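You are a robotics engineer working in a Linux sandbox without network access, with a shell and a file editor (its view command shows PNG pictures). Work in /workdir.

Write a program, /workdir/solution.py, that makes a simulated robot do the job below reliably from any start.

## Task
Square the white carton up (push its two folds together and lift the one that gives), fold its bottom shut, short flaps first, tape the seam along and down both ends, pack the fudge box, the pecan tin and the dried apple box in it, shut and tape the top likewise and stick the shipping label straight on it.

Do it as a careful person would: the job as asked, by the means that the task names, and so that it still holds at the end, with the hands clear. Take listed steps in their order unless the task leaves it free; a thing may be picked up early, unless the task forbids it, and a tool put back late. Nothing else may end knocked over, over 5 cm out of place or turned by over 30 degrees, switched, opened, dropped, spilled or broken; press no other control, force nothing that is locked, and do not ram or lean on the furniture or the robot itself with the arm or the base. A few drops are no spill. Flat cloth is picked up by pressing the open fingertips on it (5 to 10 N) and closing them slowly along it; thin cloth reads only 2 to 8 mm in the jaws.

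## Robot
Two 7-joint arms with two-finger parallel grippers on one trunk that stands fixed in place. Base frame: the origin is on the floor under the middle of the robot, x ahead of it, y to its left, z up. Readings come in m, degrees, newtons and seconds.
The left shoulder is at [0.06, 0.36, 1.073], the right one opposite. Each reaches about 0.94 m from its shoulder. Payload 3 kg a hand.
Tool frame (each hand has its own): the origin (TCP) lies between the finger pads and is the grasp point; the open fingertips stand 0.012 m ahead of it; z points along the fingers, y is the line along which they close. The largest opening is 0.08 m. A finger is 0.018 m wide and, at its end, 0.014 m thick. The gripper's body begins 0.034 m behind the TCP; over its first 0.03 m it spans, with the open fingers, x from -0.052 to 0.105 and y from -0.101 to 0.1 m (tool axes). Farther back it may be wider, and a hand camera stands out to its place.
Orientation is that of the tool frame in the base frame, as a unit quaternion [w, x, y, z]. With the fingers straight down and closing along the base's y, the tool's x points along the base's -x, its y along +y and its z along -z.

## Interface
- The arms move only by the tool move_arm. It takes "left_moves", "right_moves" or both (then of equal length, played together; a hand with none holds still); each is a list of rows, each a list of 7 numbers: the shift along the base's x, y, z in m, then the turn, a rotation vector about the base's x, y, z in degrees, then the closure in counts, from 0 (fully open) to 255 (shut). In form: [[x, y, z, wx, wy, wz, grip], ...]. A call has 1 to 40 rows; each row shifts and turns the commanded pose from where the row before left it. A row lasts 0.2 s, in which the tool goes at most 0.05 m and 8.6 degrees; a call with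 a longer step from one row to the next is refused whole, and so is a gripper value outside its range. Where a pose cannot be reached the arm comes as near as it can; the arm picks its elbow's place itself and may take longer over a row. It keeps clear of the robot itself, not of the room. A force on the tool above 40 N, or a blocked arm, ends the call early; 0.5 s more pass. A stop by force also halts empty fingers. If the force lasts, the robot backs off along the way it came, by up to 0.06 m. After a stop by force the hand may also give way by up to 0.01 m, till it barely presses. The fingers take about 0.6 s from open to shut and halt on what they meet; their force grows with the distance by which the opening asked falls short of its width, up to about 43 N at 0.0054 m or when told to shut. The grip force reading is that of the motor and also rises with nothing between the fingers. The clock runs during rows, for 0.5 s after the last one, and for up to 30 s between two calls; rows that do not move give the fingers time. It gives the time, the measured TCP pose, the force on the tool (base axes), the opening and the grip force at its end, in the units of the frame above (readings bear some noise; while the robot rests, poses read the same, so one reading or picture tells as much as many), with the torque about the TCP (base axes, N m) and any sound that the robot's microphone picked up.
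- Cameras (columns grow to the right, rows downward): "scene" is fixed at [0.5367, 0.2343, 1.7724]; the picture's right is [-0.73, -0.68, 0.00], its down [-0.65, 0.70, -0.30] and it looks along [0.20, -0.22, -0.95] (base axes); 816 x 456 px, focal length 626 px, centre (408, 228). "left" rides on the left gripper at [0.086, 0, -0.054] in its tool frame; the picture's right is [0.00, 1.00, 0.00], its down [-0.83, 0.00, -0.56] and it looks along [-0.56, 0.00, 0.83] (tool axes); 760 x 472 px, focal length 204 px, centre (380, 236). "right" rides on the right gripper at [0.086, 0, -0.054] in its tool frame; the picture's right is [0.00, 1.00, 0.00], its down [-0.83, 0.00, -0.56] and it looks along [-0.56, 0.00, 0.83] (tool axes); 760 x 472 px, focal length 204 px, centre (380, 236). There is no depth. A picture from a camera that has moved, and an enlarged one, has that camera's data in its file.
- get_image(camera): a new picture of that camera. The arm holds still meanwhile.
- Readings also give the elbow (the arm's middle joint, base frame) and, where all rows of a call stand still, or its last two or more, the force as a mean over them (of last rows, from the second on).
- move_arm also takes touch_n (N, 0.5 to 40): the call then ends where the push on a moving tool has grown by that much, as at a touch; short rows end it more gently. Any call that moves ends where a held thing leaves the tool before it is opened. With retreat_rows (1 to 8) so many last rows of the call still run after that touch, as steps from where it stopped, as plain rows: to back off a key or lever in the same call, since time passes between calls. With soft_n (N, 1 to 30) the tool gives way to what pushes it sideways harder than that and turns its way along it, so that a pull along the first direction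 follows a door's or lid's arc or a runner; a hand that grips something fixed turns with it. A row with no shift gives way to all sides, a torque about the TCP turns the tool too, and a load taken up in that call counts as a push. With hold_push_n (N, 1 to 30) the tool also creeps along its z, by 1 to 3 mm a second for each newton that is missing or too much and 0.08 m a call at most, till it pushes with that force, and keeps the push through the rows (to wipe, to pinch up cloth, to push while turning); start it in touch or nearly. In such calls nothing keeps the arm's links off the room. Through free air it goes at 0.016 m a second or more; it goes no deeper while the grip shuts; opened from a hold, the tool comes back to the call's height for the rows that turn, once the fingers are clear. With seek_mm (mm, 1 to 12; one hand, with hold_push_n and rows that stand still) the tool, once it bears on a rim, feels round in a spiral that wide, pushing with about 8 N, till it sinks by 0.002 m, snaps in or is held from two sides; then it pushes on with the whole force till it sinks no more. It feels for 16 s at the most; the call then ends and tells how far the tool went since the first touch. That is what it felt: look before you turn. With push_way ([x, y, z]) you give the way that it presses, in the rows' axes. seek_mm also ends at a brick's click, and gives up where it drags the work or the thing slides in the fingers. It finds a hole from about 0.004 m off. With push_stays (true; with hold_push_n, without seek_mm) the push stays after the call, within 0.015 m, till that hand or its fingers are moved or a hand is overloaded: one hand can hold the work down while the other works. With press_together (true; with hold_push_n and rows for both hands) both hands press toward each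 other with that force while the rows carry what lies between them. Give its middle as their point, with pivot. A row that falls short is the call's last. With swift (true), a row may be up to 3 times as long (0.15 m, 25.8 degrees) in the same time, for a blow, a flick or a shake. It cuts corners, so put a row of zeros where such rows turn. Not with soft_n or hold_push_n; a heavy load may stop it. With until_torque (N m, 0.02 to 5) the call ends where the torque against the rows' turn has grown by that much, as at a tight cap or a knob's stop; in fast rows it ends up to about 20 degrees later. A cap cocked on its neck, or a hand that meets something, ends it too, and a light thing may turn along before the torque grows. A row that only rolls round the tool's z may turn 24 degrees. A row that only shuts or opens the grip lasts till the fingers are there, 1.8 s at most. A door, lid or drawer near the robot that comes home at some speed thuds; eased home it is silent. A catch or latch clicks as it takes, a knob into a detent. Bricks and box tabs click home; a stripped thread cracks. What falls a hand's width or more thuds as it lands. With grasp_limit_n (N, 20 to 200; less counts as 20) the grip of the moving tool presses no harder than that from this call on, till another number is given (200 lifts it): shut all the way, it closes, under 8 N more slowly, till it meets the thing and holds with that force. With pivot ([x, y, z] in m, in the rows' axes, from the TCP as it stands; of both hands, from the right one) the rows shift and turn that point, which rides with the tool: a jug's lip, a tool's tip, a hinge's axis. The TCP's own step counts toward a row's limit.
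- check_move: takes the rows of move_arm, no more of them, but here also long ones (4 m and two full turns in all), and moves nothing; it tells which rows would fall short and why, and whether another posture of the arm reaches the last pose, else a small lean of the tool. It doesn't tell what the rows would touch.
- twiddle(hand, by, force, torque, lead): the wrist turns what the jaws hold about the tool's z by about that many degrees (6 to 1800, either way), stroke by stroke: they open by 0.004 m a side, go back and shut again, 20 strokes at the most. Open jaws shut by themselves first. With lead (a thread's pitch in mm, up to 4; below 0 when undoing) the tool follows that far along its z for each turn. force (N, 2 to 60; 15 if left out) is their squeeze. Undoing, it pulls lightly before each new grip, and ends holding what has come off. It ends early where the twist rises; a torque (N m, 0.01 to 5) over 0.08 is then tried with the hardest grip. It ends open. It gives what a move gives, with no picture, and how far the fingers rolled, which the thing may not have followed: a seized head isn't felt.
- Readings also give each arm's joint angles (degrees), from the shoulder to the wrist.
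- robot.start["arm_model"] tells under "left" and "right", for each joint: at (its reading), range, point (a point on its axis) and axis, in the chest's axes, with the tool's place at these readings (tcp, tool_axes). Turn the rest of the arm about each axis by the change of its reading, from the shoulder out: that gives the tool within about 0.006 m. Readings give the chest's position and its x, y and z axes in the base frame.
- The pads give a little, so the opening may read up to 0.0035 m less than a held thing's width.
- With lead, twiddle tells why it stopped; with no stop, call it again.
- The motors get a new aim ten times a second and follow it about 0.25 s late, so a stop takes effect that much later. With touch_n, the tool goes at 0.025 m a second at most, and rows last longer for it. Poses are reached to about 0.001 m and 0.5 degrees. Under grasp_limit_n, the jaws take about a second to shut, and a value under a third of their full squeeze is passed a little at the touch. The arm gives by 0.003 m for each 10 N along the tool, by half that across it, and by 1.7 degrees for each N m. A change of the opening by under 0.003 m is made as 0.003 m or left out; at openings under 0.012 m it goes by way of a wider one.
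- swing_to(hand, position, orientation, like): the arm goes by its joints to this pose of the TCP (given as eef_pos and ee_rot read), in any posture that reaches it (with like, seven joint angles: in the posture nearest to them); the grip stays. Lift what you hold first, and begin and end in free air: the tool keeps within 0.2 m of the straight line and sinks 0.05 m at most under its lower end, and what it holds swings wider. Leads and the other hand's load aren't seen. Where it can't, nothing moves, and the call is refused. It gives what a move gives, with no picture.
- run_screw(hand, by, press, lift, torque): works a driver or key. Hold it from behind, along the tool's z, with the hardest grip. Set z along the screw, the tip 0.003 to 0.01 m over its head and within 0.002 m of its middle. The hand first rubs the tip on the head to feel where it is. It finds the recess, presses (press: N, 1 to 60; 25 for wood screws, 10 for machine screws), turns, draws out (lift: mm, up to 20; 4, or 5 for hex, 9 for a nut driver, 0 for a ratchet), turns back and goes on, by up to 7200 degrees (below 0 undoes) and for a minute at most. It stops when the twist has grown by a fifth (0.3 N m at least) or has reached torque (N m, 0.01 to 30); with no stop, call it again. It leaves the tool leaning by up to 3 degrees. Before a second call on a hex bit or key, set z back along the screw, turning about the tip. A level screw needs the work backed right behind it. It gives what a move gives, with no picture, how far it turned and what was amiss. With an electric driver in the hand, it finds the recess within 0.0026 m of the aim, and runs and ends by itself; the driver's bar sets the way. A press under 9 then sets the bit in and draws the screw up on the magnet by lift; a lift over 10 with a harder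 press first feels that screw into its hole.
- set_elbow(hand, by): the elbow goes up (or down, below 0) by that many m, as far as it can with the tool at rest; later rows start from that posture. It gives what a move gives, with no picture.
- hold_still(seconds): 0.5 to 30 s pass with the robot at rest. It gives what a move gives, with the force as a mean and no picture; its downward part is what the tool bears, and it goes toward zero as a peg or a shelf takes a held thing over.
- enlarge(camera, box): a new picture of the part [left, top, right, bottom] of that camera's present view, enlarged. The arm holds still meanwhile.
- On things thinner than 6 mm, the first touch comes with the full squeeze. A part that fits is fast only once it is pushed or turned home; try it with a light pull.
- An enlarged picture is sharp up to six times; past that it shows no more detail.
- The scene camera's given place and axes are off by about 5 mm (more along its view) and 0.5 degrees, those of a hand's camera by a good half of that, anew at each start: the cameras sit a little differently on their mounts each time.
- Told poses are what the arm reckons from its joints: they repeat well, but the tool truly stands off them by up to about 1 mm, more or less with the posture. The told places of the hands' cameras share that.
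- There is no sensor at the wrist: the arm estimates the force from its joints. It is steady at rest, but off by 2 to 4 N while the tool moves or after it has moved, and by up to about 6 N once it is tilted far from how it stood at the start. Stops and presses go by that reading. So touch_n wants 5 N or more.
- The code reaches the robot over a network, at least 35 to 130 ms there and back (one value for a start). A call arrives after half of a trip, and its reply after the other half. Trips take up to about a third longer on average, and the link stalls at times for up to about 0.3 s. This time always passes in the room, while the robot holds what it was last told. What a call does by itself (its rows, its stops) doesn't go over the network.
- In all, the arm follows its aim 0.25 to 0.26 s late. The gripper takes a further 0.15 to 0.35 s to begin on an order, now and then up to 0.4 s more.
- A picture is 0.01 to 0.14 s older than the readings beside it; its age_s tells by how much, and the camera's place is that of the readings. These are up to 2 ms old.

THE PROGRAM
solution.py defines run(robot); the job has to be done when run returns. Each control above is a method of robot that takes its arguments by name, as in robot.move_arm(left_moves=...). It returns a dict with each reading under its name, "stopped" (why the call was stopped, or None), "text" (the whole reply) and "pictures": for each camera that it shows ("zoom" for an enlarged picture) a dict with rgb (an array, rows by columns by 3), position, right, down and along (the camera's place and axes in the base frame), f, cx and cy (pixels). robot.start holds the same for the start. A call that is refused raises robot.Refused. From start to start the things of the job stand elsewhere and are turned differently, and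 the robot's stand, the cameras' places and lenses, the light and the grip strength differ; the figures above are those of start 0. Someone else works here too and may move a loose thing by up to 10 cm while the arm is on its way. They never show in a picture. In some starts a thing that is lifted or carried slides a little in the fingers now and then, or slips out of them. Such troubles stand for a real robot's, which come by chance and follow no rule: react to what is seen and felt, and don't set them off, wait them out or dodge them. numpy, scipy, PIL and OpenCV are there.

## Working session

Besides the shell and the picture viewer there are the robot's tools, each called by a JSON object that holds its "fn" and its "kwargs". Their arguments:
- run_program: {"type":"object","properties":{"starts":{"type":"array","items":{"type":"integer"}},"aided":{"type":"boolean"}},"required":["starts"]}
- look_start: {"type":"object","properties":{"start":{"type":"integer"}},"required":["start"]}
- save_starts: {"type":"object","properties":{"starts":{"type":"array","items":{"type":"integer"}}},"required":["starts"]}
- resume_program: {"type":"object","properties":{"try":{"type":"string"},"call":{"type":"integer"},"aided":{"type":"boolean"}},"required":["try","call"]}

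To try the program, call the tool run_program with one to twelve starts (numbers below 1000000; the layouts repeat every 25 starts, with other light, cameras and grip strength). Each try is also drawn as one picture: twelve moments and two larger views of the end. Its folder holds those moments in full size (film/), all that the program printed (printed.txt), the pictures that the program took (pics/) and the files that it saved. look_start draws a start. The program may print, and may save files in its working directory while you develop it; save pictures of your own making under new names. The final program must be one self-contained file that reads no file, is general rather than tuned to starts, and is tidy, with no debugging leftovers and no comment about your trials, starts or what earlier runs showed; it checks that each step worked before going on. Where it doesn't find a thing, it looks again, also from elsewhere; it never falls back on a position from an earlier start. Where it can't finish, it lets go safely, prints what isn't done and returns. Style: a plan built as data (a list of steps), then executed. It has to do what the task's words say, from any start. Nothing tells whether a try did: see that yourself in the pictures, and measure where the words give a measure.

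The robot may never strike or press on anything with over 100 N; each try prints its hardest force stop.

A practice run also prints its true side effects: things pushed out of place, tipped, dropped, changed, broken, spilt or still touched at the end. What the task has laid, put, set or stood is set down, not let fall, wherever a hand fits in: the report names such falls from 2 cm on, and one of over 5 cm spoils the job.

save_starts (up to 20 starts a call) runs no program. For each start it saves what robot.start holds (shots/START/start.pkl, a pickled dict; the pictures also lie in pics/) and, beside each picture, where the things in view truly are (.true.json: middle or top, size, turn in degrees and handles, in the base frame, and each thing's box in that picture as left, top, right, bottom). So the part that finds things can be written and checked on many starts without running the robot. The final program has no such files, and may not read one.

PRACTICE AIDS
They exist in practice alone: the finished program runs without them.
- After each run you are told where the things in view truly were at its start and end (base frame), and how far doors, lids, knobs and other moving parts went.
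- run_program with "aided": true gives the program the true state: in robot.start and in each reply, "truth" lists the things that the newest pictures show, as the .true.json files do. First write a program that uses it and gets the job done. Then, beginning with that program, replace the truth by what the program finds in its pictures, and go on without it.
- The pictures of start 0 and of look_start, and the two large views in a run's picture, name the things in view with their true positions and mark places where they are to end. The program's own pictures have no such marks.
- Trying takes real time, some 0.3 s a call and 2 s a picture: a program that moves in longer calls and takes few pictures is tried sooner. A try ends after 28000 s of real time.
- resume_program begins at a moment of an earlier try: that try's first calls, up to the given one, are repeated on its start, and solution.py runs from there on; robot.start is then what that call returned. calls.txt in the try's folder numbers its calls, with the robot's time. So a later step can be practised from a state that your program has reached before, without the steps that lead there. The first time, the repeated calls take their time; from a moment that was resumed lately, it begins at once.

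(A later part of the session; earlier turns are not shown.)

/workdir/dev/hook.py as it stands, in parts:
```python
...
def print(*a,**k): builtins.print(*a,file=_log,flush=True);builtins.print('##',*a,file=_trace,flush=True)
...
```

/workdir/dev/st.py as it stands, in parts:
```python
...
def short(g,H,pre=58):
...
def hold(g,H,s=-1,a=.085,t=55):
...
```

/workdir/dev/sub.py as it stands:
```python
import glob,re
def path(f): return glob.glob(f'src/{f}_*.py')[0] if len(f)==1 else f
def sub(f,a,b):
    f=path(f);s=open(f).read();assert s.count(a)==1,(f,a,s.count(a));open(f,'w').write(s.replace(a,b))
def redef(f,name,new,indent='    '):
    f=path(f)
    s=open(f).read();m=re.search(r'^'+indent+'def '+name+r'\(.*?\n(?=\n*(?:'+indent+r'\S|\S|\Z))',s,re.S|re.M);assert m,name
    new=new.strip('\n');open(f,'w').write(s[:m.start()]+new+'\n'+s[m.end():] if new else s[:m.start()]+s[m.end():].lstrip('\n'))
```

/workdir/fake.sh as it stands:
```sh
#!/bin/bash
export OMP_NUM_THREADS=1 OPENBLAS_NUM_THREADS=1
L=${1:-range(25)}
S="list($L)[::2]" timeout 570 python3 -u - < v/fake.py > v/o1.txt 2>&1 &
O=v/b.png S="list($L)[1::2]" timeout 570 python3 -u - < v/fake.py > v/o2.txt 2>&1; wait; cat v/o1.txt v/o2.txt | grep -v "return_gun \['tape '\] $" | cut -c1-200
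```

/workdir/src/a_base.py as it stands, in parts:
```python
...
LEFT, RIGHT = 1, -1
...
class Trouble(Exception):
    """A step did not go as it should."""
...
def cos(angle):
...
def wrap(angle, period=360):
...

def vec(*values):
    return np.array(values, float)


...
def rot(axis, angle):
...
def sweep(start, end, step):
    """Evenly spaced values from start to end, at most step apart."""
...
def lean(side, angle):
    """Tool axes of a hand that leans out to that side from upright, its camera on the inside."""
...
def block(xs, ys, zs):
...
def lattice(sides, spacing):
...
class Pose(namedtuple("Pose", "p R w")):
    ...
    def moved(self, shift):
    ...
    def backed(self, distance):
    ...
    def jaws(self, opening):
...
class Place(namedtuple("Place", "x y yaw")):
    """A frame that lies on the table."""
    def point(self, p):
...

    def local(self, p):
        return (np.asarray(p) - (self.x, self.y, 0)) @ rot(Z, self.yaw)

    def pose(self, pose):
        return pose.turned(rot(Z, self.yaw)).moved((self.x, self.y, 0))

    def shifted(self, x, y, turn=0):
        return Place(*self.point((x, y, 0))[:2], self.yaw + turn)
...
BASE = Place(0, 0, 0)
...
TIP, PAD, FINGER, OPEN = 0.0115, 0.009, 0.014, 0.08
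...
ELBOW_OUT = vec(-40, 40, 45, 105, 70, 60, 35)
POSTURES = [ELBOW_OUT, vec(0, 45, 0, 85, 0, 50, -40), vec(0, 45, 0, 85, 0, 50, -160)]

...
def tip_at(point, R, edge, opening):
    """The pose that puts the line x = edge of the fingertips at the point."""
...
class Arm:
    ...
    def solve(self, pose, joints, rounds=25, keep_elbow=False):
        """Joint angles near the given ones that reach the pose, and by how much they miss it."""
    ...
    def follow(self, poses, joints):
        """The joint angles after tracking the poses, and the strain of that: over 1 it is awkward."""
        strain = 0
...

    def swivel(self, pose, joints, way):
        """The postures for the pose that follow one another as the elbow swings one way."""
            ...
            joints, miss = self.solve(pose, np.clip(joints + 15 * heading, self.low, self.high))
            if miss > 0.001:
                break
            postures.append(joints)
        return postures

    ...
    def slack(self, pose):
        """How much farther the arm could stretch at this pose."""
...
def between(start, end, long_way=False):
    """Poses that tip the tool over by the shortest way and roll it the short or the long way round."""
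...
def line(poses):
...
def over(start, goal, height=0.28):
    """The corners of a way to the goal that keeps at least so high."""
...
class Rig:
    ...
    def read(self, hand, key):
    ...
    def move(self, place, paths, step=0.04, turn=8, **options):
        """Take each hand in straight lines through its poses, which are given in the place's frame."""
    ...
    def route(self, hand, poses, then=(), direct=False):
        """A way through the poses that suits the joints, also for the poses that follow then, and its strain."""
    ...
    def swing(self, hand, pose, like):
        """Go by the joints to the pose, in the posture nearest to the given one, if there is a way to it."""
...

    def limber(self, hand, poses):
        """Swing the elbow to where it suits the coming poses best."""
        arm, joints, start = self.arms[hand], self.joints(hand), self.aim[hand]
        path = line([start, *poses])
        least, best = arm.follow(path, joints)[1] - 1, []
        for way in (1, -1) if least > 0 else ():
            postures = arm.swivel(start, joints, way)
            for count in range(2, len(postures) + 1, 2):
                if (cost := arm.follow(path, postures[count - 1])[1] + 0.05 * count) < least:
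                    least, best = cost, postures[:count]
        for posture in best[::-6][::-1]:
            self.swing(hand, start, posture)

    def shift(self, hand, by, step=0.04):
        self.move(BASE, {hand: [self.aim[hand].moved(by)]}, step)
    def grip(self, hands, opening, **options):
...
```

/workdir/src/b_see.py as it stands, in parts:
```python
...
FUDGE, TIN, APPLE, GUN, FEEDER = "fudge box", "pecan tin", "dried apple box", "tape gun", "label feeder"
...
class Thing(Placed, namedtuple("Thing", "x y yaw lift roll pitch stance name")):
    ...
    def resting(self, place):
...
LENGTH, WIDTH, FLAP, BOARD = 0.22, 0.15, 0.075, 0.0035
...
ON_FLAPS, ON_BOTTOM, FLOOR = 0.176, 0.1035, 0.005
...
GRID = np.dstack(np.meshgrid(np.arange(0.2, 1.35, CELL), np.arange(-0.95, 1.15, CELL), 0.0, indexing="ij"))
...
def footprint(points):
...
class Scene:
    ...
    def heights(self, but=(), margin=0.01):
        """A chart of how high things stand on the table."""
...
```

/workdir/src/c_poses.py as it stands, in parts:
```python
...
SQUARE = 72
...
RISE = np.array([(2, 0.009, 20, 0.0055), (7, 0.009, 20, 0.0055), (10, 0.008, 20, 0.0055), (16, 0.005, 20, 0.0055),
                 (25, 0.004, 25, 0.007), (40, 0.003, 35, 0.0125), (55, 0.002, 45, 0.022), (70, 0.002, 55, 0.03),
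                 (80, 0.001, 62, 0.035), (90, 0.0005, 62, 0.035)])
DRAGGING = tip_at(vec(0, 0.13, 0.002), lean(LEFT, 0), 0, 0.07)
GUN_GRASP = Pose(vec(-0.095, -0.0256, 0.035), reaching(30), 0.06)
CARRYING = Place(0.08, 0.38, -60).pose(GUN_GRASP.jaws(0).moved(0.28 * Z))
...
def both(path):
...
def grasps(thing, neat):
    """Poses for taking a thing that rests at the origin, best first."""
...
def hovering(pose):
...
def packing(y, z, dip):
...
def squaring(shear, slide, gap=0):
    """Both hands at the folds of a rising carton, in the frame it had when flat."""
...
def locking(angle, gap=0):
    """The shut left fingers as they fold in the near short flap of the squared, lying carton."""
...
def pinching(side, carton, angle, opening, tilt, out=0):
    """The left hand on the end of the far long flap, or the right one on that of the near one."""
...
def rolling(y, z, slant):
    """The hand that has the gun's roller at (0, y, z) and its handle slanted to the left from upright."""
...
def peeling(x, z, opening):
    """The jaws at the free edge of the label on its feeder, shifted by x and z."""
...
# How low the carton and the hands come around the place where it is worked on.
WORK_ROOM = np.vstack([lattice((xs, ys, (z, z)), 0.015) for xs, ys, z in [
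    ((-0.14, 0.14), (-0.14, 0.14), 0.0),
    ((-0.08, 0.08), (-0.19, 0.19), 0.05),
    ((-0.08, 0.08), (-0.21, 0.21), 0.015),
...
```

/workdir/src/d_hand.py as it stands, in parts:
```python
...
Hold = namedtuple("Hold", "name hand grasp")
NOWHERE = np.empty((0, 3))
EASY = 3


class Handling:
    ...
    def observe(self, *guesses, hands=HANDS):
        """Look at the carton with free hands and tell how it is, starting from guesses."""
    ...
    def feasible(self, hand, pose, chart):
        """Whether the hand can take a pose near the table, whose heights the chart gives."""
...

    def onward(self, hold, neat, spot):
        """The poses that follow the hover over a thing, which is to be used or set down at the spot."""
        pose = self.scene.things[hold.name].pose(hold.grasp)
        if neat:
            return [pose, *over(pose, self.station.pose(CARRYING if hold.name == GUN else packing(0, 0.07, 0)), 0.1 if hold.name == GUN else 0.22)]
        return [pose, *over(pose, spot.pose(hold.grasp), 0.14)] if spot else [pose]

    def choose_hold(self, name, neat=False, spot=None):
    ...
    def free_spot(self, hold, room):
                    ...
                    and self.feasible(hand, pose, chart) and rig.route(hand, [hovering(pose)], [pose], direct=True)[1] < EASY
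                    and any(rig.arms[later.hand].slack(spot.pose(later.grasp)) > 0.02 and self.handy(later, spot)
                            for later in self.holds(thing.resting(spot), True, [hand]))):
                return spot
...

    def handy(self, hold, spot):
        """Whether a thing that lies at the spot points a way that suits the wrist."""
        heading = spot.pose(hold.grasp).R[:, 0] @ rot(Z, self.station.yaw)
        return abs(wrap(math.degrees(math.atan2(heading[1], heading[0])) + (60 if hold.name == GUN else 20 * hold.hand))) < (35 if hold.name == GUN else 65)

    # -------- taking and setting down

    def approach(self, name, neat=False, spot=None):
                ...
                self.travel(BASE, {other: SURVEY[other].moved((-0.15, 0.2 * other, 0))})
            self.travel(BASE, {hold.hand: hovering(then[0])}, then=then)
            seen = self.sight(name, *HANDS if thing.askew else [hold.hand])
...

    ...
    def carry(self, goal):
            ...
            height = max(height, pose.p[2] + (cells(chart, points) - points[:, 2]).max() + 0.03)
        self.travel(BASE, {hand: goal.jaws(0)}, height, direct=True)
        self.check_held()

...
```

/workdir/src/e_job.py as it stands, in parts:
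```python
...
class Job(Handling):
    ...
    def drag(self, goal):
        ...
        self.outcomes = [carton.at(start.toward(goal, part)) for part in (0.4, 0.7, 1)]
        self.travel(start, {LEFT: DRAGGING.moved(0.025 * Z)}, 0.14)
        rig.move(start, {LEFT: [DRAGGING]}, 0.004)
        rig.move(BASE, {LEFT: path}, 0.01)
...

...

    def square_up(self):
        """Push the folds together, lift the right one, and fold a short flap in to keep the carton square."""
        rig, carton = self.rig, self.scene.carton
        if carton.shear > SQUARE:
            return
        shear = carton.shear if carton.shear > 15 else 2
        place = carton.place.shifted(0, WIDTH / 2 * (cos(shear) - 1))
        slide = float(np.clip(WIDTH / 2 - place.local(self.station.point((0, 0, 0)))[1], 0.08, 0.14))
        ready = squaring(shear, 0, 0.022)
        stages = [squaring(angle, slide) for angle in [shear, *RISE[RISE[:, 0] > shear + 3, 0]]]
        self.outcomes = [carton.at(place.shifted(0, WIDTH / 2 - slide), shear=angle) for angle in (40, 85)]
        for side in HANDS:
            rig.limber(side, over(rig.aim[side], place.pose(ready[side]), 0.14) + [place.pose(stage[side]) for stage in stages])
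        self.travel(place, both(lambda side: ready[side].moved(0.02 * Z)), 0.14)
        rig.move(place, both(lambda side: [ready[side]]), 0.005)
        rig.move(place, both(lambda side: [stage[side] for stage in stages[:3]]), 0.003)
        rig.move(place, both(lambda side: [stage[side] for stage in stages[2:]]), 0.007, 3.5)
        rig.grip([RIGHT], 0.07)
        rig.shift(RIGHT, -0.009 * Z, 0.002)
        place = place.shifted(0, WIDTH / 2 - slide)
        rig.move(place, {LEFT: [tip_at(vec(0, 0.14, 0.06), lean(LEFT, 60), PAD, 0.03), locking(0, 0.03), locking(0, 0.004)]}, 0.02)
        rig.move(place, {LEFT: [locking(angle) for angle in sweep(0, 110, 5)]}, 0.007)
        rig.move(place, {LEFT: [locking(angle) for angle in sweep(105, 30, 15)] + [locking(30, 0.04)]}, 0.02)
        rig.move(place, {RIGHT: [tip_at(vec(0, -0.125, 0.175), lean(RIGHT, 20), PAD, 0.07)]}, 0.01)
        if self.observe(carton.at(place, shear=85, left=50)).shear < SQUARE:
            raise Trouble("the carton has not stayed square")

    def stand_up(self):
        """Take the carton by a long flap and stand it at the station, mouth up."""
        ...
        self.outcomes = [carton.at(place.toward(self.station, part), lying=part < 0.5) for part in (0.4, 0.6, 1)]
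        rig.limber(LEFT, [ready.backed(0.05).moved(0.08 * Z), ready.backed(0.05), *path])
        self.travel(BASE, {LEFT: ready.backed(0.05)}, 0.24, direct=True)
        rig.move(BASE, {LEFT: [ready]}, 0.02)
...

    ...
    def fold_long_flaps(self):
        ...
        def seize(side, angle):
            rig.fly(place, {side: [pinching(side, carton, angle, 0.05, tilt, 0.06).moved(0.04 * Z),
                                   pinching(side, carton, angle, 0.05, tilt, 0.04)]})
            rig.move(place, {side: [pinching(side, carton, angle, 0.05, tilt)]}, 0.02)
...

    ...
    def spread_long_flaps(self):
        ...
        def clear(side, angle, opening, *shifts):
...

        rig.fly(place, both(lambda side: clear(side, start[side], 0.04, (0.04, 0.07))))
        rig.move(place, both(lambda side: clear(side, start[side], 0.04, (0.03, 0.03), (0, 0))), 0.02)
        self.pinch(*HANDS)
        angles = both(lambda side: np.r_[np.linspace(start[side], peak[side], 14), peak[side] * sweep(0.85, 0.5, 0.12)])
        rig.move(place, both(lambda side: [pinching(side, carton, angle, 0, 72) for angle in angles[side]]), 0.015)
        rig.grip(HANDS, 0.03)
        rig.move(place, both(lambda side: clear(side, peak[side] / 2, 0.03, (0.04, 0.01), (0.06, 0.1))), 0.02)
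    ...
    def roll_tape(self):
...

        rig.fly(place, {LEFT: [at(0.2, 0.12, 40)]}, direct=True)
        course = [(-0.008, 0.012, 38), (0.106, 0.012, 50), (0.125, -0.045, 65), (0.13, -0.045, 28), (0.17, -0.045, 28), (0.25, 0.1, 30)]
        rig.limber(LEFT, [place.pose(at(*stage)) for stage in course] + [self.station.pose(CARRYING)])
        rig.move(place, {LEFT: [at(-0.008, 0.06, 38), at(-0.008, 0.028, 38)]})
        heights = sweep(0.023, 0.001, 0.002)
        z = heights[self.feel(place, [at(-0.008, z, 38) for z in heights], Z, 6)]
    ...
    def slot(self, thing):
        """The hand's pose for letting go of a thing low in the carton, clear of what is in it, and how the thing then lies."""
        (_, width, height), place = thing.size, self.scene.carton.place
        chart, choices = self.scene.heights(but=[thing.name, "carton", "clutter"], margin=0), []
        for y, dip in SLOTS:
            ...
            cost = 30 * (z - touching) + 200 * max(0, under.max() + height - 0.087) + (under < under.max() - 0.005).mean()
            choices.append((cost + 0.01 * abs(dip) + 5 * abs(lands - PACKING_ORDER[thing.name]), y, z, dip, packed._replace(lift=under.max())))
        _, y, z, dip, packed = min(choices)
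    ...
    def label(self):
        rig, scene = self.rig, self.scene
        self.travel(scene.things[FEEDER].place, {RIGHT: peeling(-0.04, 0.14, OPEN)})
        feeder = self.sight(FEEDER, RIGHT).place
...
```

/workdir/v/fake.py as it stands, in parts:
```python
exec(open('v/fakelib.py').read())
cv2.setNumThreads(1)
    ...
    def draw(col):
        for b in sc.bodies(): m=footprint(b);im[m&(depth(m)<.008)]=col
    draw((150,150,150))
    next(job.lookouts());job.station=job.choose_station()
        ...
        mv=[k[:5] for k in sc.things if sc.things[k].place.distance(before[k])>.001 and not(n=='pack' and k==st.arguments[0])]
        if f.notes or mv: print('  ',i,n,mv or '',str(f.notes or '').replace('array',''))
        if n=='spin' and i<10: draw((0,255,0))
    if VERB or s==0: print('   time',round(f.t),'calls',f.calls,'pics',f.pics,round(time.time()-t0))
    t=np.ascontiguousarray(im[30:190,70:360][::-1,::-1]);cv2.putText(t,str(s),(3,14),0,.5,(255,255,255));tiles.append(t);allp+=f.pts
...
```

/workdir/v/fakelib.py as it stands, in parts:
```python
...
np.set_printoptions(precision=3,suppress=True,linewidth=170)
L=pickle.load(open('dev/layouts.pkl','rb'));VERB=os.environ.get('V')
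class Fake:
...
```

View /workdir/v/c.png

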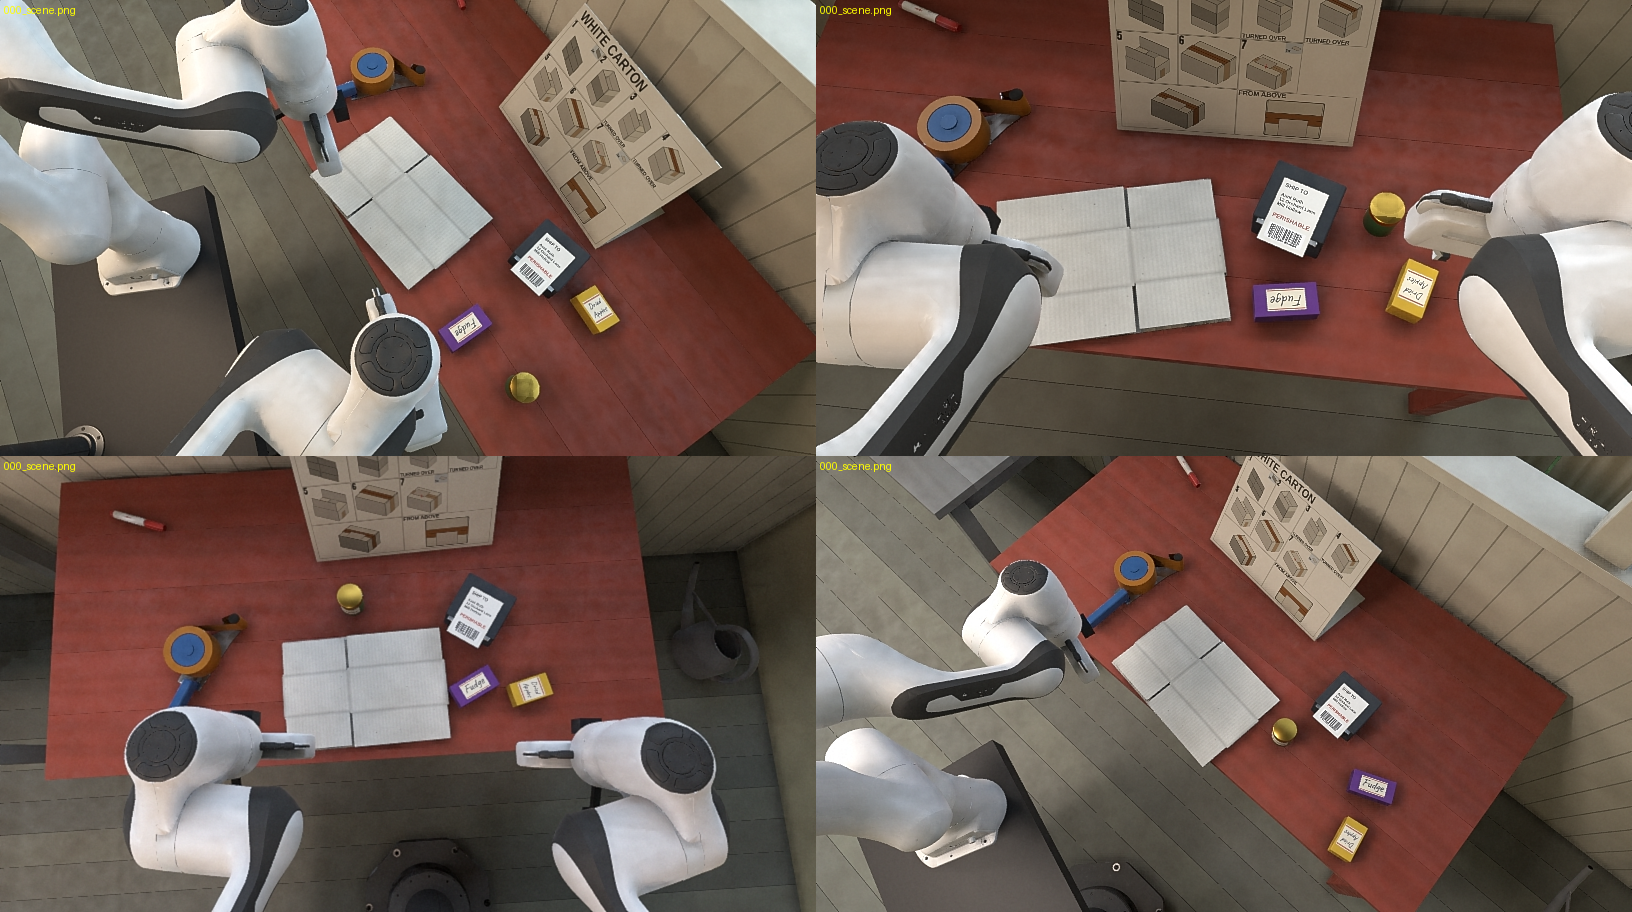

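```bash
cd /workdir && cat > v/t1.py <<'E'
exec(open('dev/sub.py').read())
redef('a','fly','''
    def fly(self, place, paths, then=None, direct=False):
        """Go fast through free air, in a way that also suits the paths that follow then."""
        routes = {}
        for hand in paths:
            poses, later = ([place.pose(pose) for pose in path] for path in (paths[hand], then[hand] if then else ()))
            routes[hand], strain = self.route(hand, poses, later, direct)
            if strain > EASY and self.aim[hand].p[2] > 0.22:
                self.limber(hand, routes[hand] + later)
        self.move(BASE, routes, 0.049, 8.5)
''')
redef('a','limber','''
    def limber(self, hand, poses):
        """Swing the elbow to where it suits the coming poses better."""
        arm, joints, start = self.arms[hand], self.joints(hand), self.aim[hand]
        path = line([start, *poses])
        least, best = arm.follow(path, joints)[1], []
        for way in (1, -1):
            postures = arm.swivel(start, joints, way)
            for count in range(2, len(postures) + 1, 2):
                if (cost := arm.follow(path, postures[count - 1])[1] + 0.2 * count) < least:
                    least, best = cost, postures[:count]
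        for posture in best[::-6][::-1]:
            self.swing(hand, start, posture)
''')
sub('a','''POSTURES = [''','''EASY = 3
POSTURES = [''')
sub('a','and the strain of that: over 1 it is awkward.','and the strain of that: over EASY the arm may fall short.')
sub('a','''            if miss > 0.001:
                break
            postures''','''            if miss > 0.001 or abs(joints[0]) > 115:
                break
            postures''')
sub('d','EASY = 3\n','')
redef('d','travel','''
    def travel(self, place, goals, height=0.28, then=None, direct=False):
        """Take the hands to their goals over the top of everything."""
        paths = {hand: over(place.inverse.pose(self.rig.aim[hand]), goal, height) for hand, goal in goals.items()}
        self.rig.fly(place, paths, then, direct)
''')
sub('a','''    def local(self, p):
        return (np.asarray(p) - (self.x, self.y, 0)) @ rot(Z, self.yaw)
''','''    def local(self, p):
        return (np.asarray(p) - (self.x, self.y, 0)) @ rot(Z, self.yaw)

    @property
    def inverse(self):
        return Place(*self.local((0, 0, 0))[:2], -self.yaw)
''')
redef('d','holds','''
    def holds(self, thing, neat):
        """The feasible ways to take a thing, best first. A neat one serves for packing it or taping with it."""
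        chart, hands = self.scene.heights(but=[thing.name], margin=0.005), [RIGHT, LEFT]
        if neat and thing.name == GUN:
            hands = [LEFT] if self.station.local(thing.pose(GUN_GRASP).p)[1] > 0.1 else []
        elif neat:
            chart[footprint(self.station.point(block((-0.135, 0.135), (-0.2, 0.2), [0])))] = ON_FLAPS
            hands = [hand for hand in hands if self.rig.arms[hand].slack(self.station.pose(packing(0.03 * hand, 0.2, 0))) > 0.008]
        return (Hold(thing.name, hand, grasp) for grasp in grasps(thing, neat) for hand in hands
                if self.feasible(hand, thing.pose(grasp), chart))
''')
redef('d','onward','''
    def onward(self, hold, neat, spot):
        """The poses that follow the hover over a thing, which is to be used or set down at the spot."""
        pose = self.scene.things[hold.name].pose(hold.grasp)
        goal = self.station.pose(CARRYING) if neat and hold.name == GUN else spot.pose(hold.grasp) if spot else None
        return [pose, *over(pose, goal, 0.1)] if goal else [pose]
''')
sub('d','self.travel(BASE, {hold.hand: hovering(then[0])}, then=then)','self.travel(BASE, {hold.hand: hovering(then[0])}, then={hold.hand: then})')
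sub('d','''                    and any(rig.arms[later.hand].slack(spot.pose(later.grasp)) > 0.02 and self.handy(later, spot)
                            for later in self.holds(thing.resting(spot), True, [hand]))):''','''                    and any(self.handy(later, spot) for later in self.holds(thing.resting(spot), neat=True))):''')
redef('d','handy','''
    def handy(self, hold, spot):
        """Whether the hold is well within reach when the thing lies at the spot, and turned to suit the wrist."""
        arm, pose = self.rig.arms[hold.hand], spot.pose(hold.grasp)
        twist = wrap(bearing(pose.R[:, 0]) - bearing(pose.p - arm.shoulder))
        return arm.slack(pose) > 0.02 and (-85 < twist < -40 if hold.name == GUN else abs(twist - 30 * hold.hand) < 45)
''')
sub('a','''def vec(''','''def bearing(v):
    return math.degrees(math.atan2(v[1], v[0]))


def vec(''')
sub('d','self.travel(BASE, {hand: goal.jaws(0)}, height, direct=True)','self.travel(BASE, {hand: goal.jaws(0)}, height, direct=name == GUN)')
sub('e','''        self.travel(start, {LEFT: DRAGGING.moved(0.025 * Z)}, 0.14)
''','''        self.travel(BASE, {LEFT: path[0].moved(0.025 * Z)}, 0.14, {LEFT: path})
''')
redef('e','square_up','''
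    def square_up(self):
        """Push the folds together, lift the right one, and fold a short flap in to keep the carton square."""
        rig, carton = self.rig, self.scene.carton
        if carton.shear > SQUARE:
            return
        shear = carton.shear if carton.shear > 15 else 2
        place = carton.place.shifted(0, WIDTH / 2 * (cos(shear) - 1))
        slide = float(np.clip(WIDTH / 2 - place.local(self.station.point((0, 0, 0)))[1], 0.08, 0.14))
        squared, ready = place.shifted(0, WIDTH / 2 - slide), squaring(shear, 0, 0.022)
        stages = both(lambda side: [squaring(angle, slide)[side] for angle in [shear, *RISE[RISE[:, 0] > shear + 3, 0]]])
        reach_in = [tip_at(vec(0, 0.14, 0.06), lean(LEFT, 60), PAD, 0.03), locking(0, 0.03), locking(0, 0.004)]
        fold_in = [locking(angle) for angle in sweep(0, 110, 5)]
        then = {**stages, LEFT: stages[LEFT] + [pose.moved((WIDTH / 2 - slide) * Y) for pose in reach_in + fold_in]}
        self.outcomes = [carton.at(squared, shear=angle) for angle in (40, 85)]
        self.travel(place, both(lambda side: ready[side].moved(0.02 * Z)), 0.14, then, direct=True)
        rig.move(place, both(lambda side: [ready[side]]), 0.005)
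        rig.move(place, both(lambda side: stages[side][:3]), 0.003)
        rig.move(place, both(lambda side: stages[side][2:]), 0.007, 3.5)
        rig.grip([RIGHT], 0.07)
        rig.shift(RIGHT, -0.009 * Z, 0.002)
        rig.move(squared, {LEFT: reach_in}, 0.02)
        rig.move(squared, {LEFT: fold_in}, 0.007)
        rig.move(squared, {LEFT: [locking(angle) for angle in sweep(105, 30, 15)] + [locking(30, 0.04)]}, 0.02)
        rig.move(squared, {RIGHT: [tip_at(vec(0, -0.125, 0.175), lean(RIGHT, 20), PAD, 0.07)]}, 0.01)
        if self.observe(carton.at(squared, shear=85, left=50)).shear < SQUARE:
            raise Trouble("the carton has not stayed square")
''')
sub('e','''        rig.limber(LEFT, [ready.backed(0.05).moved(0.08 * Z), ready.backed(0.05), *path])
        self.travel(BASE, {LEFT: ready.backed(0.05)}, 0.24, direct=True)''','''        self.travel(BASE, {LEFT: ready.backed(0.05)}, 0.24, {LEFT: path}, direct=True)''')
sub('e','''pinching(side, carton, angle, 0.05, tilt, 0.04)]})''','''pinching(side, carton, angle, 0.05, tilt, 0.04)]},
                    {side: [pinching(side, carton, later, 0, tilt) for later in (angle, 40, 75)]}, direct=True)''')
sub('e','''        rig.fly(place, both(lambda side: clear(side, start[side], 0.04, (0.04, 0.07))))
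''','''        bends = both(lambda side: [pinching(side, carton, angle, 0, 72)
                                   for angle in np.r_[np.linspace(start[side], peak[side], 14), peak[side] * sweep(0.85, 0.5, 0.12)]])
        rig.fly(place, both(lambda side: clear(side, start[side], 0.04, (0.04, 0.07))), bends, direct=True)
''')
sub('e','''        angles = both(lambda side: np.r_[np.linspace(start[side], peak[side], 14), peak[side] * sweep(0.85, 0.5, 0.12)])
        rig.move(place, both(lambda side: [pinching(side, carton, angle, 0, 72) for angle in angles[side]]), 0.015)
''','''        rig.move(place, bends, 0.015)
''')
sub('e','''        rig.fly(place, {LEFT: [at(0.2, 0.12, 40)]}, direct=True)
''','''        rig.fly(place, {LEFT: [at(0.2, 0.12, 40)]}, direct=True)
''')
sub('e','''        rig.limber(LEFT, [place.pose(at(*stage)) for stage in course] + [self.station.pose(CARRYING)])
        rig.move(place, {LEFT: [at(-0.008, 0.06, 38), at(-0.008, 0.028, 38)]})
''','''        rig.fly(place, {LEFT: [at(-0.008, 0.06, 38), at(-0.008, 0.028, 38)]}, {LEFT: [at(*stage) for stage in course]}, direct=True)
''')
sub('e','''            choices.append((cost + 0.01''','''            cost += 500 * max(0, 0.004 - arm.slack(place.pose(packing(y, 0.2, dip))))
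            choices.append((cost + 0.01''')
sub('e','''        (_, width, height), place = thing.size, self.scene.carton.place
''','''        (_, width, height), place, arm = thing.size, self.scene.carton.place, self.rig.arms[self.held.hand]
''')
sub('e','''{RIGHT: peeling(-0.04, 0.14, OPEN)})''','''{RIGHT: peeling(-0.04, 0.14, OPEN)}, then={RIGHT: [peeling(0, 0, 0), peeling(-0.05, 0.083, 0)]})''')
sub('c','''WORK_ROOM = np.vstack([lattice((xs, ys, (z, z)), 0.015) for xs, ys, z in [
    ((-0.14, 0.14), (-0.14, 0.14), 0.0),
''','''WORK_ROOM = np.vstack([[rot(Z, turn) @ (0.133, 0, 0) for turn in range(0, 360, 6)]] + [lattice((xs, ys, (z, z)), 0.015) for xs, ys, z in [
    ((-0.1, 0.1), (-0.12, 0.12), 0.0),
    ((-0.12, 0.12), (-0.12, 0.12), 0.06),
''')
sub('v/fakelib.py',"VERB=os.environ.get('V')","VERB=os.environ.get('V');L[11][0][GUN]=(.9,.56,-20);L[11][3][(GRID[...,1]>.46)&(GRID[...,0]<1.05)]=0")
sub('v/fakelib.py',"s.t+=6\n","s.t+=6;s.note('sw'+hand[0],abs(q-s.q[h]).max().round(),I(q))\n")
sub('v/fake.py',"if f.notes or mv:","sw+=[f'{i}{k[2]}' for k in f.notes if k in('swl','swr')];f.notes={k:v for k,v in f.notes.items() if k not in('swl','swr') or VERB}\n        if f.notes or mv:")
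sub('v/fake.py',"    draw((150,150,150))","    draw((150,150,150));sw=[]")
sub('v/fake.py',"if VERB or s==0: print('   time',round(f.t),'calls',f.calls,'pics',f.pics,round(time.time()-t0))","print('   t',round(f.t),round(time.time()-t0),'swings',*sw)")
E
python3 - < v/t1.py; ./fake.sh
```

```text
0 station [0.675 0.125 0.   ] D 0.783
   1 clear_table ['fudge', 'tape '] 
   t 702 11 swings 1l 3l 8l 10l 17r 18l
2 station [0.615 0.17  0.   ] D 0.767
   1 clear_table EXC Trouble("the dried apple box can't be reached")
   t 16 4 swings
4 station [0.67 0.13 0.  ] D 0.782
   1 clear_table ['tape '] 
   t 734 10 swings 1l 1r 2l 3l 10l 14r 17r 18l 20l
6 station [0.655 0.16  0.   ] D 0.79
   1 clear_table ['fudge', 'pecan', 'dried', 'tape '] 
   t 763 11 swings 1l 10l 14r 20l
8 station [0.67 0.13 0.  ] D 0.782
   1 clear_table ['pecan', 'tape '] 
   t 730 11 swings 1l 1r 3l 10l 14r 21r
10 station [0.675 0.065 0.   ] D 0.748
   1 clear_table ['tape '] 
   t 744 11 swings 1l 2l 3l 6l 8l 10l 15r 18l 20l
12 station [ 0.68  0.12 -5.  ] D 0.784
   1 clear_table ['tape '] 
   t 704 10 swings 1l 3l 7r 8l 10l 12l 15r 18l 20l
14 station [0.635 0.075 0.   ] D 0.721
   1 clear_table ['fudge', 'tape '] 
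   t 728 12 swings 1l 2l 3l 10l 18l 21r
16 station [0.65  0.165 0.   ] D 0.79
   1 clear_table ['fudge', 'pecan', 'dried', 'tape '] 
   20 tape_half  {'missl': [0.005, '[-162 -97 95 79 126 87 83] 0.079', 'carry:8<set_down:5<tape_half:11']}
   t 757 10 swings 1l 10l 15r 20l
18 station [ 0.655  0.175 10.   ] D 0.8
   1 clear_table ['fudge', 'pecan', 'tape '] 
   5 fold_long_flaps  {'missr': [0.008, '[16 50 8 86 90 81 117] 0.105', 'fold_long_flaps:18']}
   8 tape_half  {'missl': [0.023, '[-131 4 141 147 4 -31 37] 0.361', 'feel:0<roll_tape:12<tape_half:8']}
   17 fold_long_flaps  {'jumpr': [39.799, '[27 64 -12 69 90 97 117]', 'fold_long_flaps:18'], 'missr': [0.02, '[27 64 -12 69 90 97 117] 0.055', 'fold_long_flaps:18']}
   t 758 12 swings 1l 2l 5r 8l 10l 17r 20l
20 station [  0.625   0.31  -10.   ] D 0.876
   1 clear_table ['fudge', 'pecan', 'tape '] 
   6 tape_half  {'missl': [0.29, '[-42 72 31 8 5 106 67] 0.023', 'roll_tape:8<tape_half:8']}
   8 tape_half  {'missl': [0.29, '[-42 71 25 8 10 106 67] 0.023', 'roll_tape:8<tape_half:8']}
   11 spread_short_flaps  {'jumpr': [41.441, '[62 39 -22 86 45 42 117]', 'spread_short_flaps:4']}
   12 spread_long_flaps  {'missl': [0.012, '[-30 87 46 27 17 113 99] -0.008', 'spread_long_flaps:14']}
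   13 pack EXC Trouble("the fudge box can't be reached")
   t 429 15 swings 1l 2r 11r
22 station [0.62  0.195 0.   ] D 0.788
   1 clear_table ['fudge', 'tape '] 
   t 741 10 swings 1l 1r 3l 10l
24 station [0.66 0.14 0.  ] D 0.781
   1 clear_table ['fudge', 'tape '] 
   t 720 11 swings 1l 1r 3l 7r 8l 10l 15r
1 station [0.68 0.12 0.  ] D 0.784
   t 698 10 swings 1l 1r 3l 6l 8l 10l 17r 18l 20l
3 station [0.655 0.13  0.   ] D 0.771
   1 clear_table ['fudge', 'pecan', 'dried'] 
   t 759 13 swings 1l 1r 2l 3l 8l 10l 14r 18l 20l
5 station [0.67  0.085 0.   ] D 0.755
   1 clear_table ['fudge', 'pecan', 'tape '] 
   15 pack  {'jumpr': [38.913, '[-107 -9 103 133 28 40 110]', 'approach:9<pack:5']}
   21 label  {'missr': [0.007, '[43 48 -37 123 0 -31 -56] 0.239', 'label:4']}
   t 777 11 swings 1l 1r 3l 6l 8l 10l 15r 18l 20l
7 station [0.645 0.185 5.   ] D 0.8
   1 clear_table ['fudge', 'pecan', 'tape '] 
   17 fold_long_flaps  {'missr': [0.005, '[25 59 -5 78 90 90 117] 0.080', 'fold_long_flaps:18']}
   t 756 12 swings 1l 3l 7r 10l 15r 17r
9 station [0.67 0.13 0.  ] D 0.782
   1 clear_table ['tape '] 
   t 701 11 swings 1l 1r 3l 7r 8l 10l 14r 22l
11 station [0.69 0.14 0.  ] D 0.804
   1 clear_table ['fudge', 'pecan', 'tape '] 
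   2 square_up  {'missl': [0.004, '[-25 88 34 27 -5 86 60] -0.005', 'square_up:17']}
   17 fold_long_flaps  {'missr': [0.006, '[20 59 -4 78 90 89 117] 0.078', 'fold_long_flaps:18']}
   t 762 11 swings 1l 2r 15r 17r
13 station [0.68 0.18 0.  ] D 0.822
   1 clear_table ['fudge', 'pecan'] 
   17 fold_long_flaps  {'missr': [0.009, '[21 59 -0 77 90 84 117] 0.076', 'fold_long_flaps:18']}
   t 730 11 swings 1l 2l 10l 17r
15 station [ 0.67  0.13 -5.  ] D 0.782
   1 clear_table ['fudge', 'pecan', 'tape '] 
   t 783 11 swings 1l 3l 7r 8l 10l 21r
17 station [0.595 0.22  0.   ] D 0.789
   1 clear_table ['fudge', 'pecan'] 
   20 tape_half  {'missl': [0.026, '[-100 30 104 157 -0 -31 11] 0.412', 'roll_tape:10<tape_half:8']}
   t 693 11 swings 1l 3l 8l
19 station [0.67 0.13 0.  ] D 0.782
   1 clear_table ['fudge', 'pecan', 'dried', 'tape '] 
   t 788 12 swings 1l 2l 3l 8l 10l 17r 22l
21 station [ 0.67  0.13 -5.  ] D 0.782
   1 clear_table ['fudge', 'pecan', 'tape '] 
   t 746 11 swings 1l 1r 2l 10l 15r
23 station [0.685 0.1   5.   ] D 0.776
   1 clear_table ['pecan', 'tape '] 
   17 fold_long_flaps  {'missr': [0.009, '[22 61 -13 75 90 99 117] 0.067', 'fold_long_flaps:18']}
   t 761 12 swings 1l 1r 3l 6l 8l 10l 17r 18l 20l 21r
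```

```bash
cd /workdir && cat > v/t1.py <<'E'
exec(open('v/fakelib.py').read())
job,f,sc=setup(1);arm=job.rig.arms[LEFT]
for st,rim in((Place(.67,.13,0),ON_FLAPS),(Place(.67,.13,0),ON_BOTTOM),(Place(.6,.22,0),ON_BOTTOM)):
    at=lambda y,z,s:st.pose(rolling(y,rim+z,s))
    course=[(0.2,.12,40),(-0.008, 0.012, 38), (0.106, 0.012, 50), (0.125, -0.045, 65), (0.13, -0.045, 28), (0.17, -0.045, 28), (0.25, 0.1, 30)]
    P=[st.pose(CARRYING)]+[at(*c) for c in course]+[st.pose(CARRYING)];print(st,rim,'wrist',[tuple(p.backed(.21).p.round(2).tolist()) for p in P[:6]])
    q0,m=arm.solve(P[0],ELBOW_OUT,80,keep_elbow=True)
    for q in arm.swivel(P[0],q0,-1)[::-1][::3]+[q0]+arm.swivel(P[0],q0,1)[1::2]:
        o=[I(q)];S=[]
        for a,b in zip(P,P[1:]): q,s=arm.follow(between(a,b),q);S.append(min(s,99));o.append(I(q))
        print(' ',I(S),o[0],o[2],o[4],o[5],o[-1])
E
python3 - < v/t1.py; grep -E 'roll_tape|set_down|tape_half' runs/053_start1/trace.txt | grep -v feel | grep -o '^[0-9]* [0-9]*s .. [a-z_]*\|l p[^|]*' | paste - - | sed -n '5,20p;45,62p' | cut -c1-130
```

```text
Place(x=0.67, y=0.13, yaw=0) 0.176 wrist [(0.63, 0.67, 0.5), (0.48, 0.5, 0.56), (0.48, 0.29, 0.45), (0.48, 0.45, 0.41), (0.48, 0.52, 0.29), (0.48, 0.38, 0.42)]
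  [0 0 0 0 0 0 0 0] [29 46 -77 94 73 92 62] [103 52 -98 131 131 41 -51] [57 36 -76 136 137 77 -64] [93 46 -96 134 131 44 -70] [28 44 -75 94 71 90 63]
  [0 1 0 0 0 0 0 0] [15 28 -50 96 53 76 69] [44 0 -29 120 151 8 -111] [28 15 -44 134 127 61 -77] [44 1 -39 126 138 14 -112] [15 28 -51 96 54 76 68]
  [0 1 0 0 0 0 0 0] [-11 20 -19 97 40 68 75] [7 0 8 120 151 8 -111] [-8 11 -8 133 124 55 -81] [5 1 1 126 139 13 -112] [-12 20 -17 97 39 68 75]
  [0 1 0 0 0 0 0 0] [-39 20 14 98 29 63 81] [-30 0 45 120 152 8 -112] [-43 12 29 132 122 49 -85] [-31 1 37 126 139 13 -113] [-42 20 18 98 27 63 82]
  [0 0 0 0 0 0 0 0] [-65 25 45 99 14 60 90] [-74 -33 84 128 131 29 -65] [-130 -25 113 135 132 70 -70] [-85 -15 88 130 131 23 -94] [-64 25 44 99 15 60 89]
  [0 2 4 2 12 2 1 0] [-78 34 63 99 -0 58 99] [-58 13 72 141 -1 -31 29] [-88 72 72 139 -31 -23 14] [-74 26 80 143 5 -31 -0] [-71 29 53 99 9 59 93]
  [0 2 4 2 12 2 1 0] [-86 47 76 99 -19 61 110] [-52 10 63 140 -8 -31 37] [-88 72 72 139 -32 -23 15] [-74 26 80 143 5 -31 -0] [-71 29 53 99 9 59 93]
  [1 2 2 1 1 0 0 1] [-88 57 83 98 -31 64 117] [-77 63 95 129 -131 31 117] [-92 89 76 118 -138 -1 110] [-88 62 90 130 -131 23 104] [-86 49 78 99 -21 61 111]
  [1 2 2 1 1 0 0 1] [-88 57 83 98 -31 64 117] [-77 63 95 129 -131 31 117] [-92 89 76 118 -138 -1 110] [-88 62 90 130 -131 23 104] [-86 49 78 99 -21 61 111]
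  [1 2 2 1 1 0 0 1] [-88 57 83 98 -31 64 117] [-77 63 95 129 -131 31 117] [-92 89 76 118 -138 -1 110] [-88 62 90 130 -131 23 104] [-86 49 78 99 -21 61 111]
  [1 2 2 1 1 0 0 1] [-88 57 83 98 -31 64 117] [-77 63 95 129 -131 31 117] [-92 89 76 118 -138 -1 110] [-88 62 90 130 -131 23 104] [-86 49 78 99 -21 61 111]
Place(x=0.67, y=0.13, yaw=0) 0.1035 wrist [(0.63, 0.67, 0.5), (0.48, 0.5, 0.48), (0.48, 0.29, 0.38), (0.48, 0.45, 0.34), (0.48, 0.52, 0.22), (0.48, 0.38, 0.35)]
  [0 0 0 0 0 0 0 0] [29 46 -77 94 73 92 62] [98 48 -88 132 143 40 -64] [48 44 -65 135 144 84 -68] [85 46 -85 135 142 46 -80] [28 44 -75 94 71 90 63]
  [0 2 0 0 0 0 0 0] [15 28 -50 96 53 76 69] [42 6 -28 125 158 18 -117] [19 25 -36 133 133 68 -82] [40 9 -36 129 147 24 -118] [15 28 -52 96 54 77 68]
  [0 2 1 0 0 0 0 0] [-11 20 -19 97 40 68 75] [7 6 6 124 161 17 -123] [-12 21 -4 131 128 60 -89] [4 7 -0 128 150 21 -125] [-12 20 -17 97 39 68 75]
  [0 2 1 0 1 0 0 0] [-39 20 14 98 29 63 81] [-2 6 16 124 162 17 -125] [-22 21 5 131 127 57 -90] [-6 7 10 128 150 21 -127] [-21 19 -7 98 36 66 77]
  [0 0 0 0 0 0 0 0] [-65 25 45 99 14 60 90] [-93 -17 106 127 150 24 -97] [-140 -36 123 134 139 78 -74] [-102 -24 105 132 142 33 -99] [-63 24 42 99 16 60 89]
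  [0 60 60 2 57 35 2 0] [-78 34 63 99 -0 58 99] [-46 20 59 140 0 -31 23] [-89 87 71 138 -16 -22 -13] [-64 32 67 142 0 -31 -2] [-71 28 52 99 9 59 92]
  [0 60 60 2 57 35 2 0] [-86 47 76 99 -19 61 110] [-46 20 59 140 0 -31 23] [-89 87 71 138 -16 -22 -13] [-64 32 67 142 0 -31 -2] [-71 28 52 99 9 59 92]
  [1 2 2 2 2 0 0 1] [-88 57 83 98 -31 64 117] [-75 75 89 131 -143 36 117] [-91 97 72 114 -148 -2 111] [-85 72 84 130 -144 28 106] [-86 49 78 99 -21 61 111]
  [1 2 2 2 2 0 0 1] [-88 57 83 98 -31 64 117] [-75 75 89 131 -143 36 117] [-91 97 72 114 -148 -2 111] [-85 72 84 130 -144 28 106] [-86 49 78 99 -21 61 111]
  [1 2 2 2 2 0 0 1] [-88 57 83 98 -31 64 117] [-75 75 89 131 -143 36 117] [-91 97 72 114 -148 -2 111] [-85 72 84 130 -144 28 106] [-86 49 78 99 -21 61 111]
  [1 2 2 2 2 0 0 1] [-88 57 83 98 -31 64 117] [-75 75 89 131 -143 36 117] [-91 97 72 114 -148 -2 111] [-85 72 84 130 -144 28 106] [-86 49 78 99 -21 61 111]
Place(x=0.6, y=0.22, yaw=0) 0.1035 wrist [(0.56, 0.76, 0.5), (0.41, 0.59, 0.48), (0.41, 0.38, 0.38), (0.41, 0.54, 0.34), (0.41, 0.61, 0.22), (0.41, 0.47, 0.35)]
  [0 0 0 0 0 0 0 0] [20 44 -78 96 69 96 53] [105 49 -102 149 139 53 -67] [33 38 -65 140 129 91 -75] [89 33 -98 147 133 52 -92] [18 38 -71 96 63 90 55]
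  [0 0 0 0 0 0 0 0] [6 26 -51 98 50 80 60] [31 -9 -26 141 147 22 -116] [14 24 -45 139 121 79 -82] [35 -4 -43 142 134 27 -119] [8 27 -55 97 52 82 59]
  [0 0 0 0 0 0 0 0] [-20 18 -19 99 37 73 67] [-3 -8 8 142 144 24 -109] [-19 18 -12 137 115 69 -87] [-5 -3 -3 142 134 29 -117] [-20 19 -20 99 38 73 67]
  [0 0 0 0 0 0 0 0] [-49 18 13 100 28 69 72] [-37 -12 42 143 141 28 -101] [-52 19 22 137 111 60 -90] [-40 -4 32 143 133 31 -115] [-50 18 15 100 27 69 72]
  [0 0 0 1 0 0 0 0] [-76 23 45 101 15 65 80] [-70 -35 74 147 138 44 -78] [-91 35 62 135 102 41 -96] [-86 -18 78 145 132 41 -102] [-78 24 48 101 14 65 81]
  [0 53 36 1 25 2 1 0] [-90 32 63 101 2 64 88] [-90 34 92 155 0 -31 4] [-110 88 72 144 -13 -8 -21] [-95 45 83 155 0 -31 -20] [-85 27 56 101 9 64 84]
  [0 53 36 1 25 2 1 0] [-98 45 77 101 -16 65 100] [-90 34 92 155 0 -31 4] [-110 88 72 144 -13 -8 -21] [-95 45 83 155 0 -31 -20] [-85 27 56 101 9 64 84]
  [1 1 1 0 2 0 0 1] [-100 62 88 99 -34 71 111] [-97 86 90 145 -139 34 100] [-99 80 60 122 -115 -19 83] [-107 88 84 142 -134 28 78] [-100 54 83 100 -26 68 106]
  [2 2 2 2 25 2 1 0] [-100 72 95 98 -45 77 117] [-97 97 90 146 -138 41 91] [-112 97 65 135 -77 1 32] [-95 45 83 155 0 -31 -20] [-85 27 56 101 9 64 84]
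  [2 2 2 2 25 2 1 0] [-100 72 95 98 -45 77 117] [-97 97 90 146 -138 41 91] [-112 97 65 135 -77 1 32] [-95 45 83 155 0 -31 -20] [-85 27 56 101 9 64 84]
  [2 2 2 2 25 2 1 0] [-100 72 95 98 -45 77 117] [-97 97 90 146 -138 41 91] [-112 97 65 135 -77 1 32] [-95 45 83 155 0 -31 -20] [-85 27 56 101 9 64 84]
73 128s mo hold_shut	74 129s mo hold_shut
75 135s mo hold_shut	79 142s mo take
l p[823 499 35] w60.1 F[2 -1 1] q[3 59 -17 80 67 28 102] 	80 143s mo take
l p[822 500 34] w22.1 F[2 1 -0] q[3 59 -17 80 67 28 102] 	81 144s mo take
l p[823 499 54] w22.1 F[1 0 -5] q[4 57 -18 82 66 28 103] 	82 148s mo travel
l p[575 526 335] w22.1 F[2 -0 -6] q[89 31 -112 136 64 43 117] 	83 156s sw roll_tape
l p[639 444 476] w22.1 F[1 -0 -6] q[-84 -38 60 131 108 54 -50] 	84 158s mo roll_tape
l p[656 229 388] w22.1 F[2 0 -6] q[-74 -52 80 131 129 37 -46] 	94 171s mo roll_tape
l p[644 380 343] w21.8 F[2 -1 -1] q[-89 -40 78 140 133 58 -59] 	95 177s mo roll_tape
l p[639 440 288] w22.1 F[2 -1 -6] q[-110 -31 91 141 135 71 -63] 	105 186s mo roll_tape
l p[639 427 250] w22.1 F[2 3 -5] q[-115 -33 99 142 140 72 -67] 	106 189s mo roll_tape
l p[647 328 331] w22.1 F[2 5 -6] q[-83 -49 83 137 132 41 -67] 	107 191s mo roll_tape
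l p[644 373 330] w22.1 F[2 -1 -7] q[-87 -48 81 138 131 46 -69] 	108 193s mo roll_tape
l p[637 460 473] w22.1 F[2 0 -7] q[-88 -42 62 131 106 54 -56] 	109 194s mo tape_half
l p[638 460 472] w22.1 F[2 0 -7] q[-88 -42 62 131 106 54 -56] 	111 203s sw tape_half
l p[576 525 335] w22.1 F[1 1 -7] q[87 33 -111 136 66 45 116] 	112 206s mo travel
l p[824 498 33] w60.1 F[2 -0 -1] q[8 61 -23 80 72 30 102] 	l p[824 498 33] w60.1 F[2 -0 -1] q[8 61 -23 80 72 30 102] 
296 546s mo take	l p[823 498 32] w22.1 F[2 0 -2] q[8 61 -23 80 72 30 102] 
l p[823 498 32] w22.1 F[2 0 -2] q[8 61 -23 80 72 30 102] 	297 547s mo take
l p[823 498 52] w22.1 F[1 0 -6] q[8 58 -24 82 71 30 102] 	l p[823 498 52] w22.1 F[1 0 -6] q[8 58 -24 82 71 30 102] 
298 550s mo travel	l p[575 525 332] w22.1 F[1 -0 -7] q[88 31 -111 136 64 43 116] 
l p[575 525 332] w22.1 F[1 -0 -7] q[88 31 -111 136 64 43 116] 	299 557s sw roll_tape
l p[669 434 404] w22.1 F[2 -0 -6] q[-80 -14 65 128 105 42 -69] 	l p[669 434 404] w22.1 F[2 -0 -6] q[-80 -14 65 128 105 42 -69] 
300 559s mo roll_tape	l p[656 219 315] w22.1 F[2 -0 -7] q[-81 -28 92 131 140 32 -80] 
l p[656 219 315] w22.1 F[2 -0 -7] q[-81 -28 92 131 140 32 -80] 	309 571s mo roll_tape
l p[666 369 273] w21.8 F[1 -1 -1] q[-111 -24 101 135 131 57 -77] 	l p[666 369 273] w21.8 F[1 -1 -1] q[-111 -24 101 135 131 57 -77]
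310 577s mo roll_tape	l p[670 430 217] w22.1 F[2 -0 -7] q[-136 -34 116 133 133 78 -70] 
l p[670 430 217] w22.1 F[2 -0 -7] q[-136 -34 116 133 133 78 -70] 	319 585s mo roll_tape
l p[668 418 177] w22.1 F[1 4 -6] q[-137 -39 120 133 138 81 -72] 	l p[668 418 177] w22.1 F[1 4 -6] q[-137 -39 120 133 138 81 -72] 
320 589s mo roll_tape	l p[662 319 258] w22.1 F[3 3 -8] q[-97 -32 99 134 139 40 -91] 
l p[662 319 258] w22.1 F[3 3 -8] q[-97 -32 99 134 139 40 -91] 	321 590s mo roll_tape
l p[666 363 258] w22.1 F[2 -2 -7] q[-104 -31 99 134 134 45 -91] 	l p[666 363 258] w22.1 F[2 -2 -7] q[-104 -31 99 134 134 45 -91] 
322 592s mo roll_tape	l p[670 449 400] w22.1 F[2 -0 -7] q[-92 -23 74 128 106 45 -73] 
l p[670 449 400] w22.1 F[2 -0 -7] q[-92 -23 74 128 106 45 -73] 	323 594s mo tape_half
```

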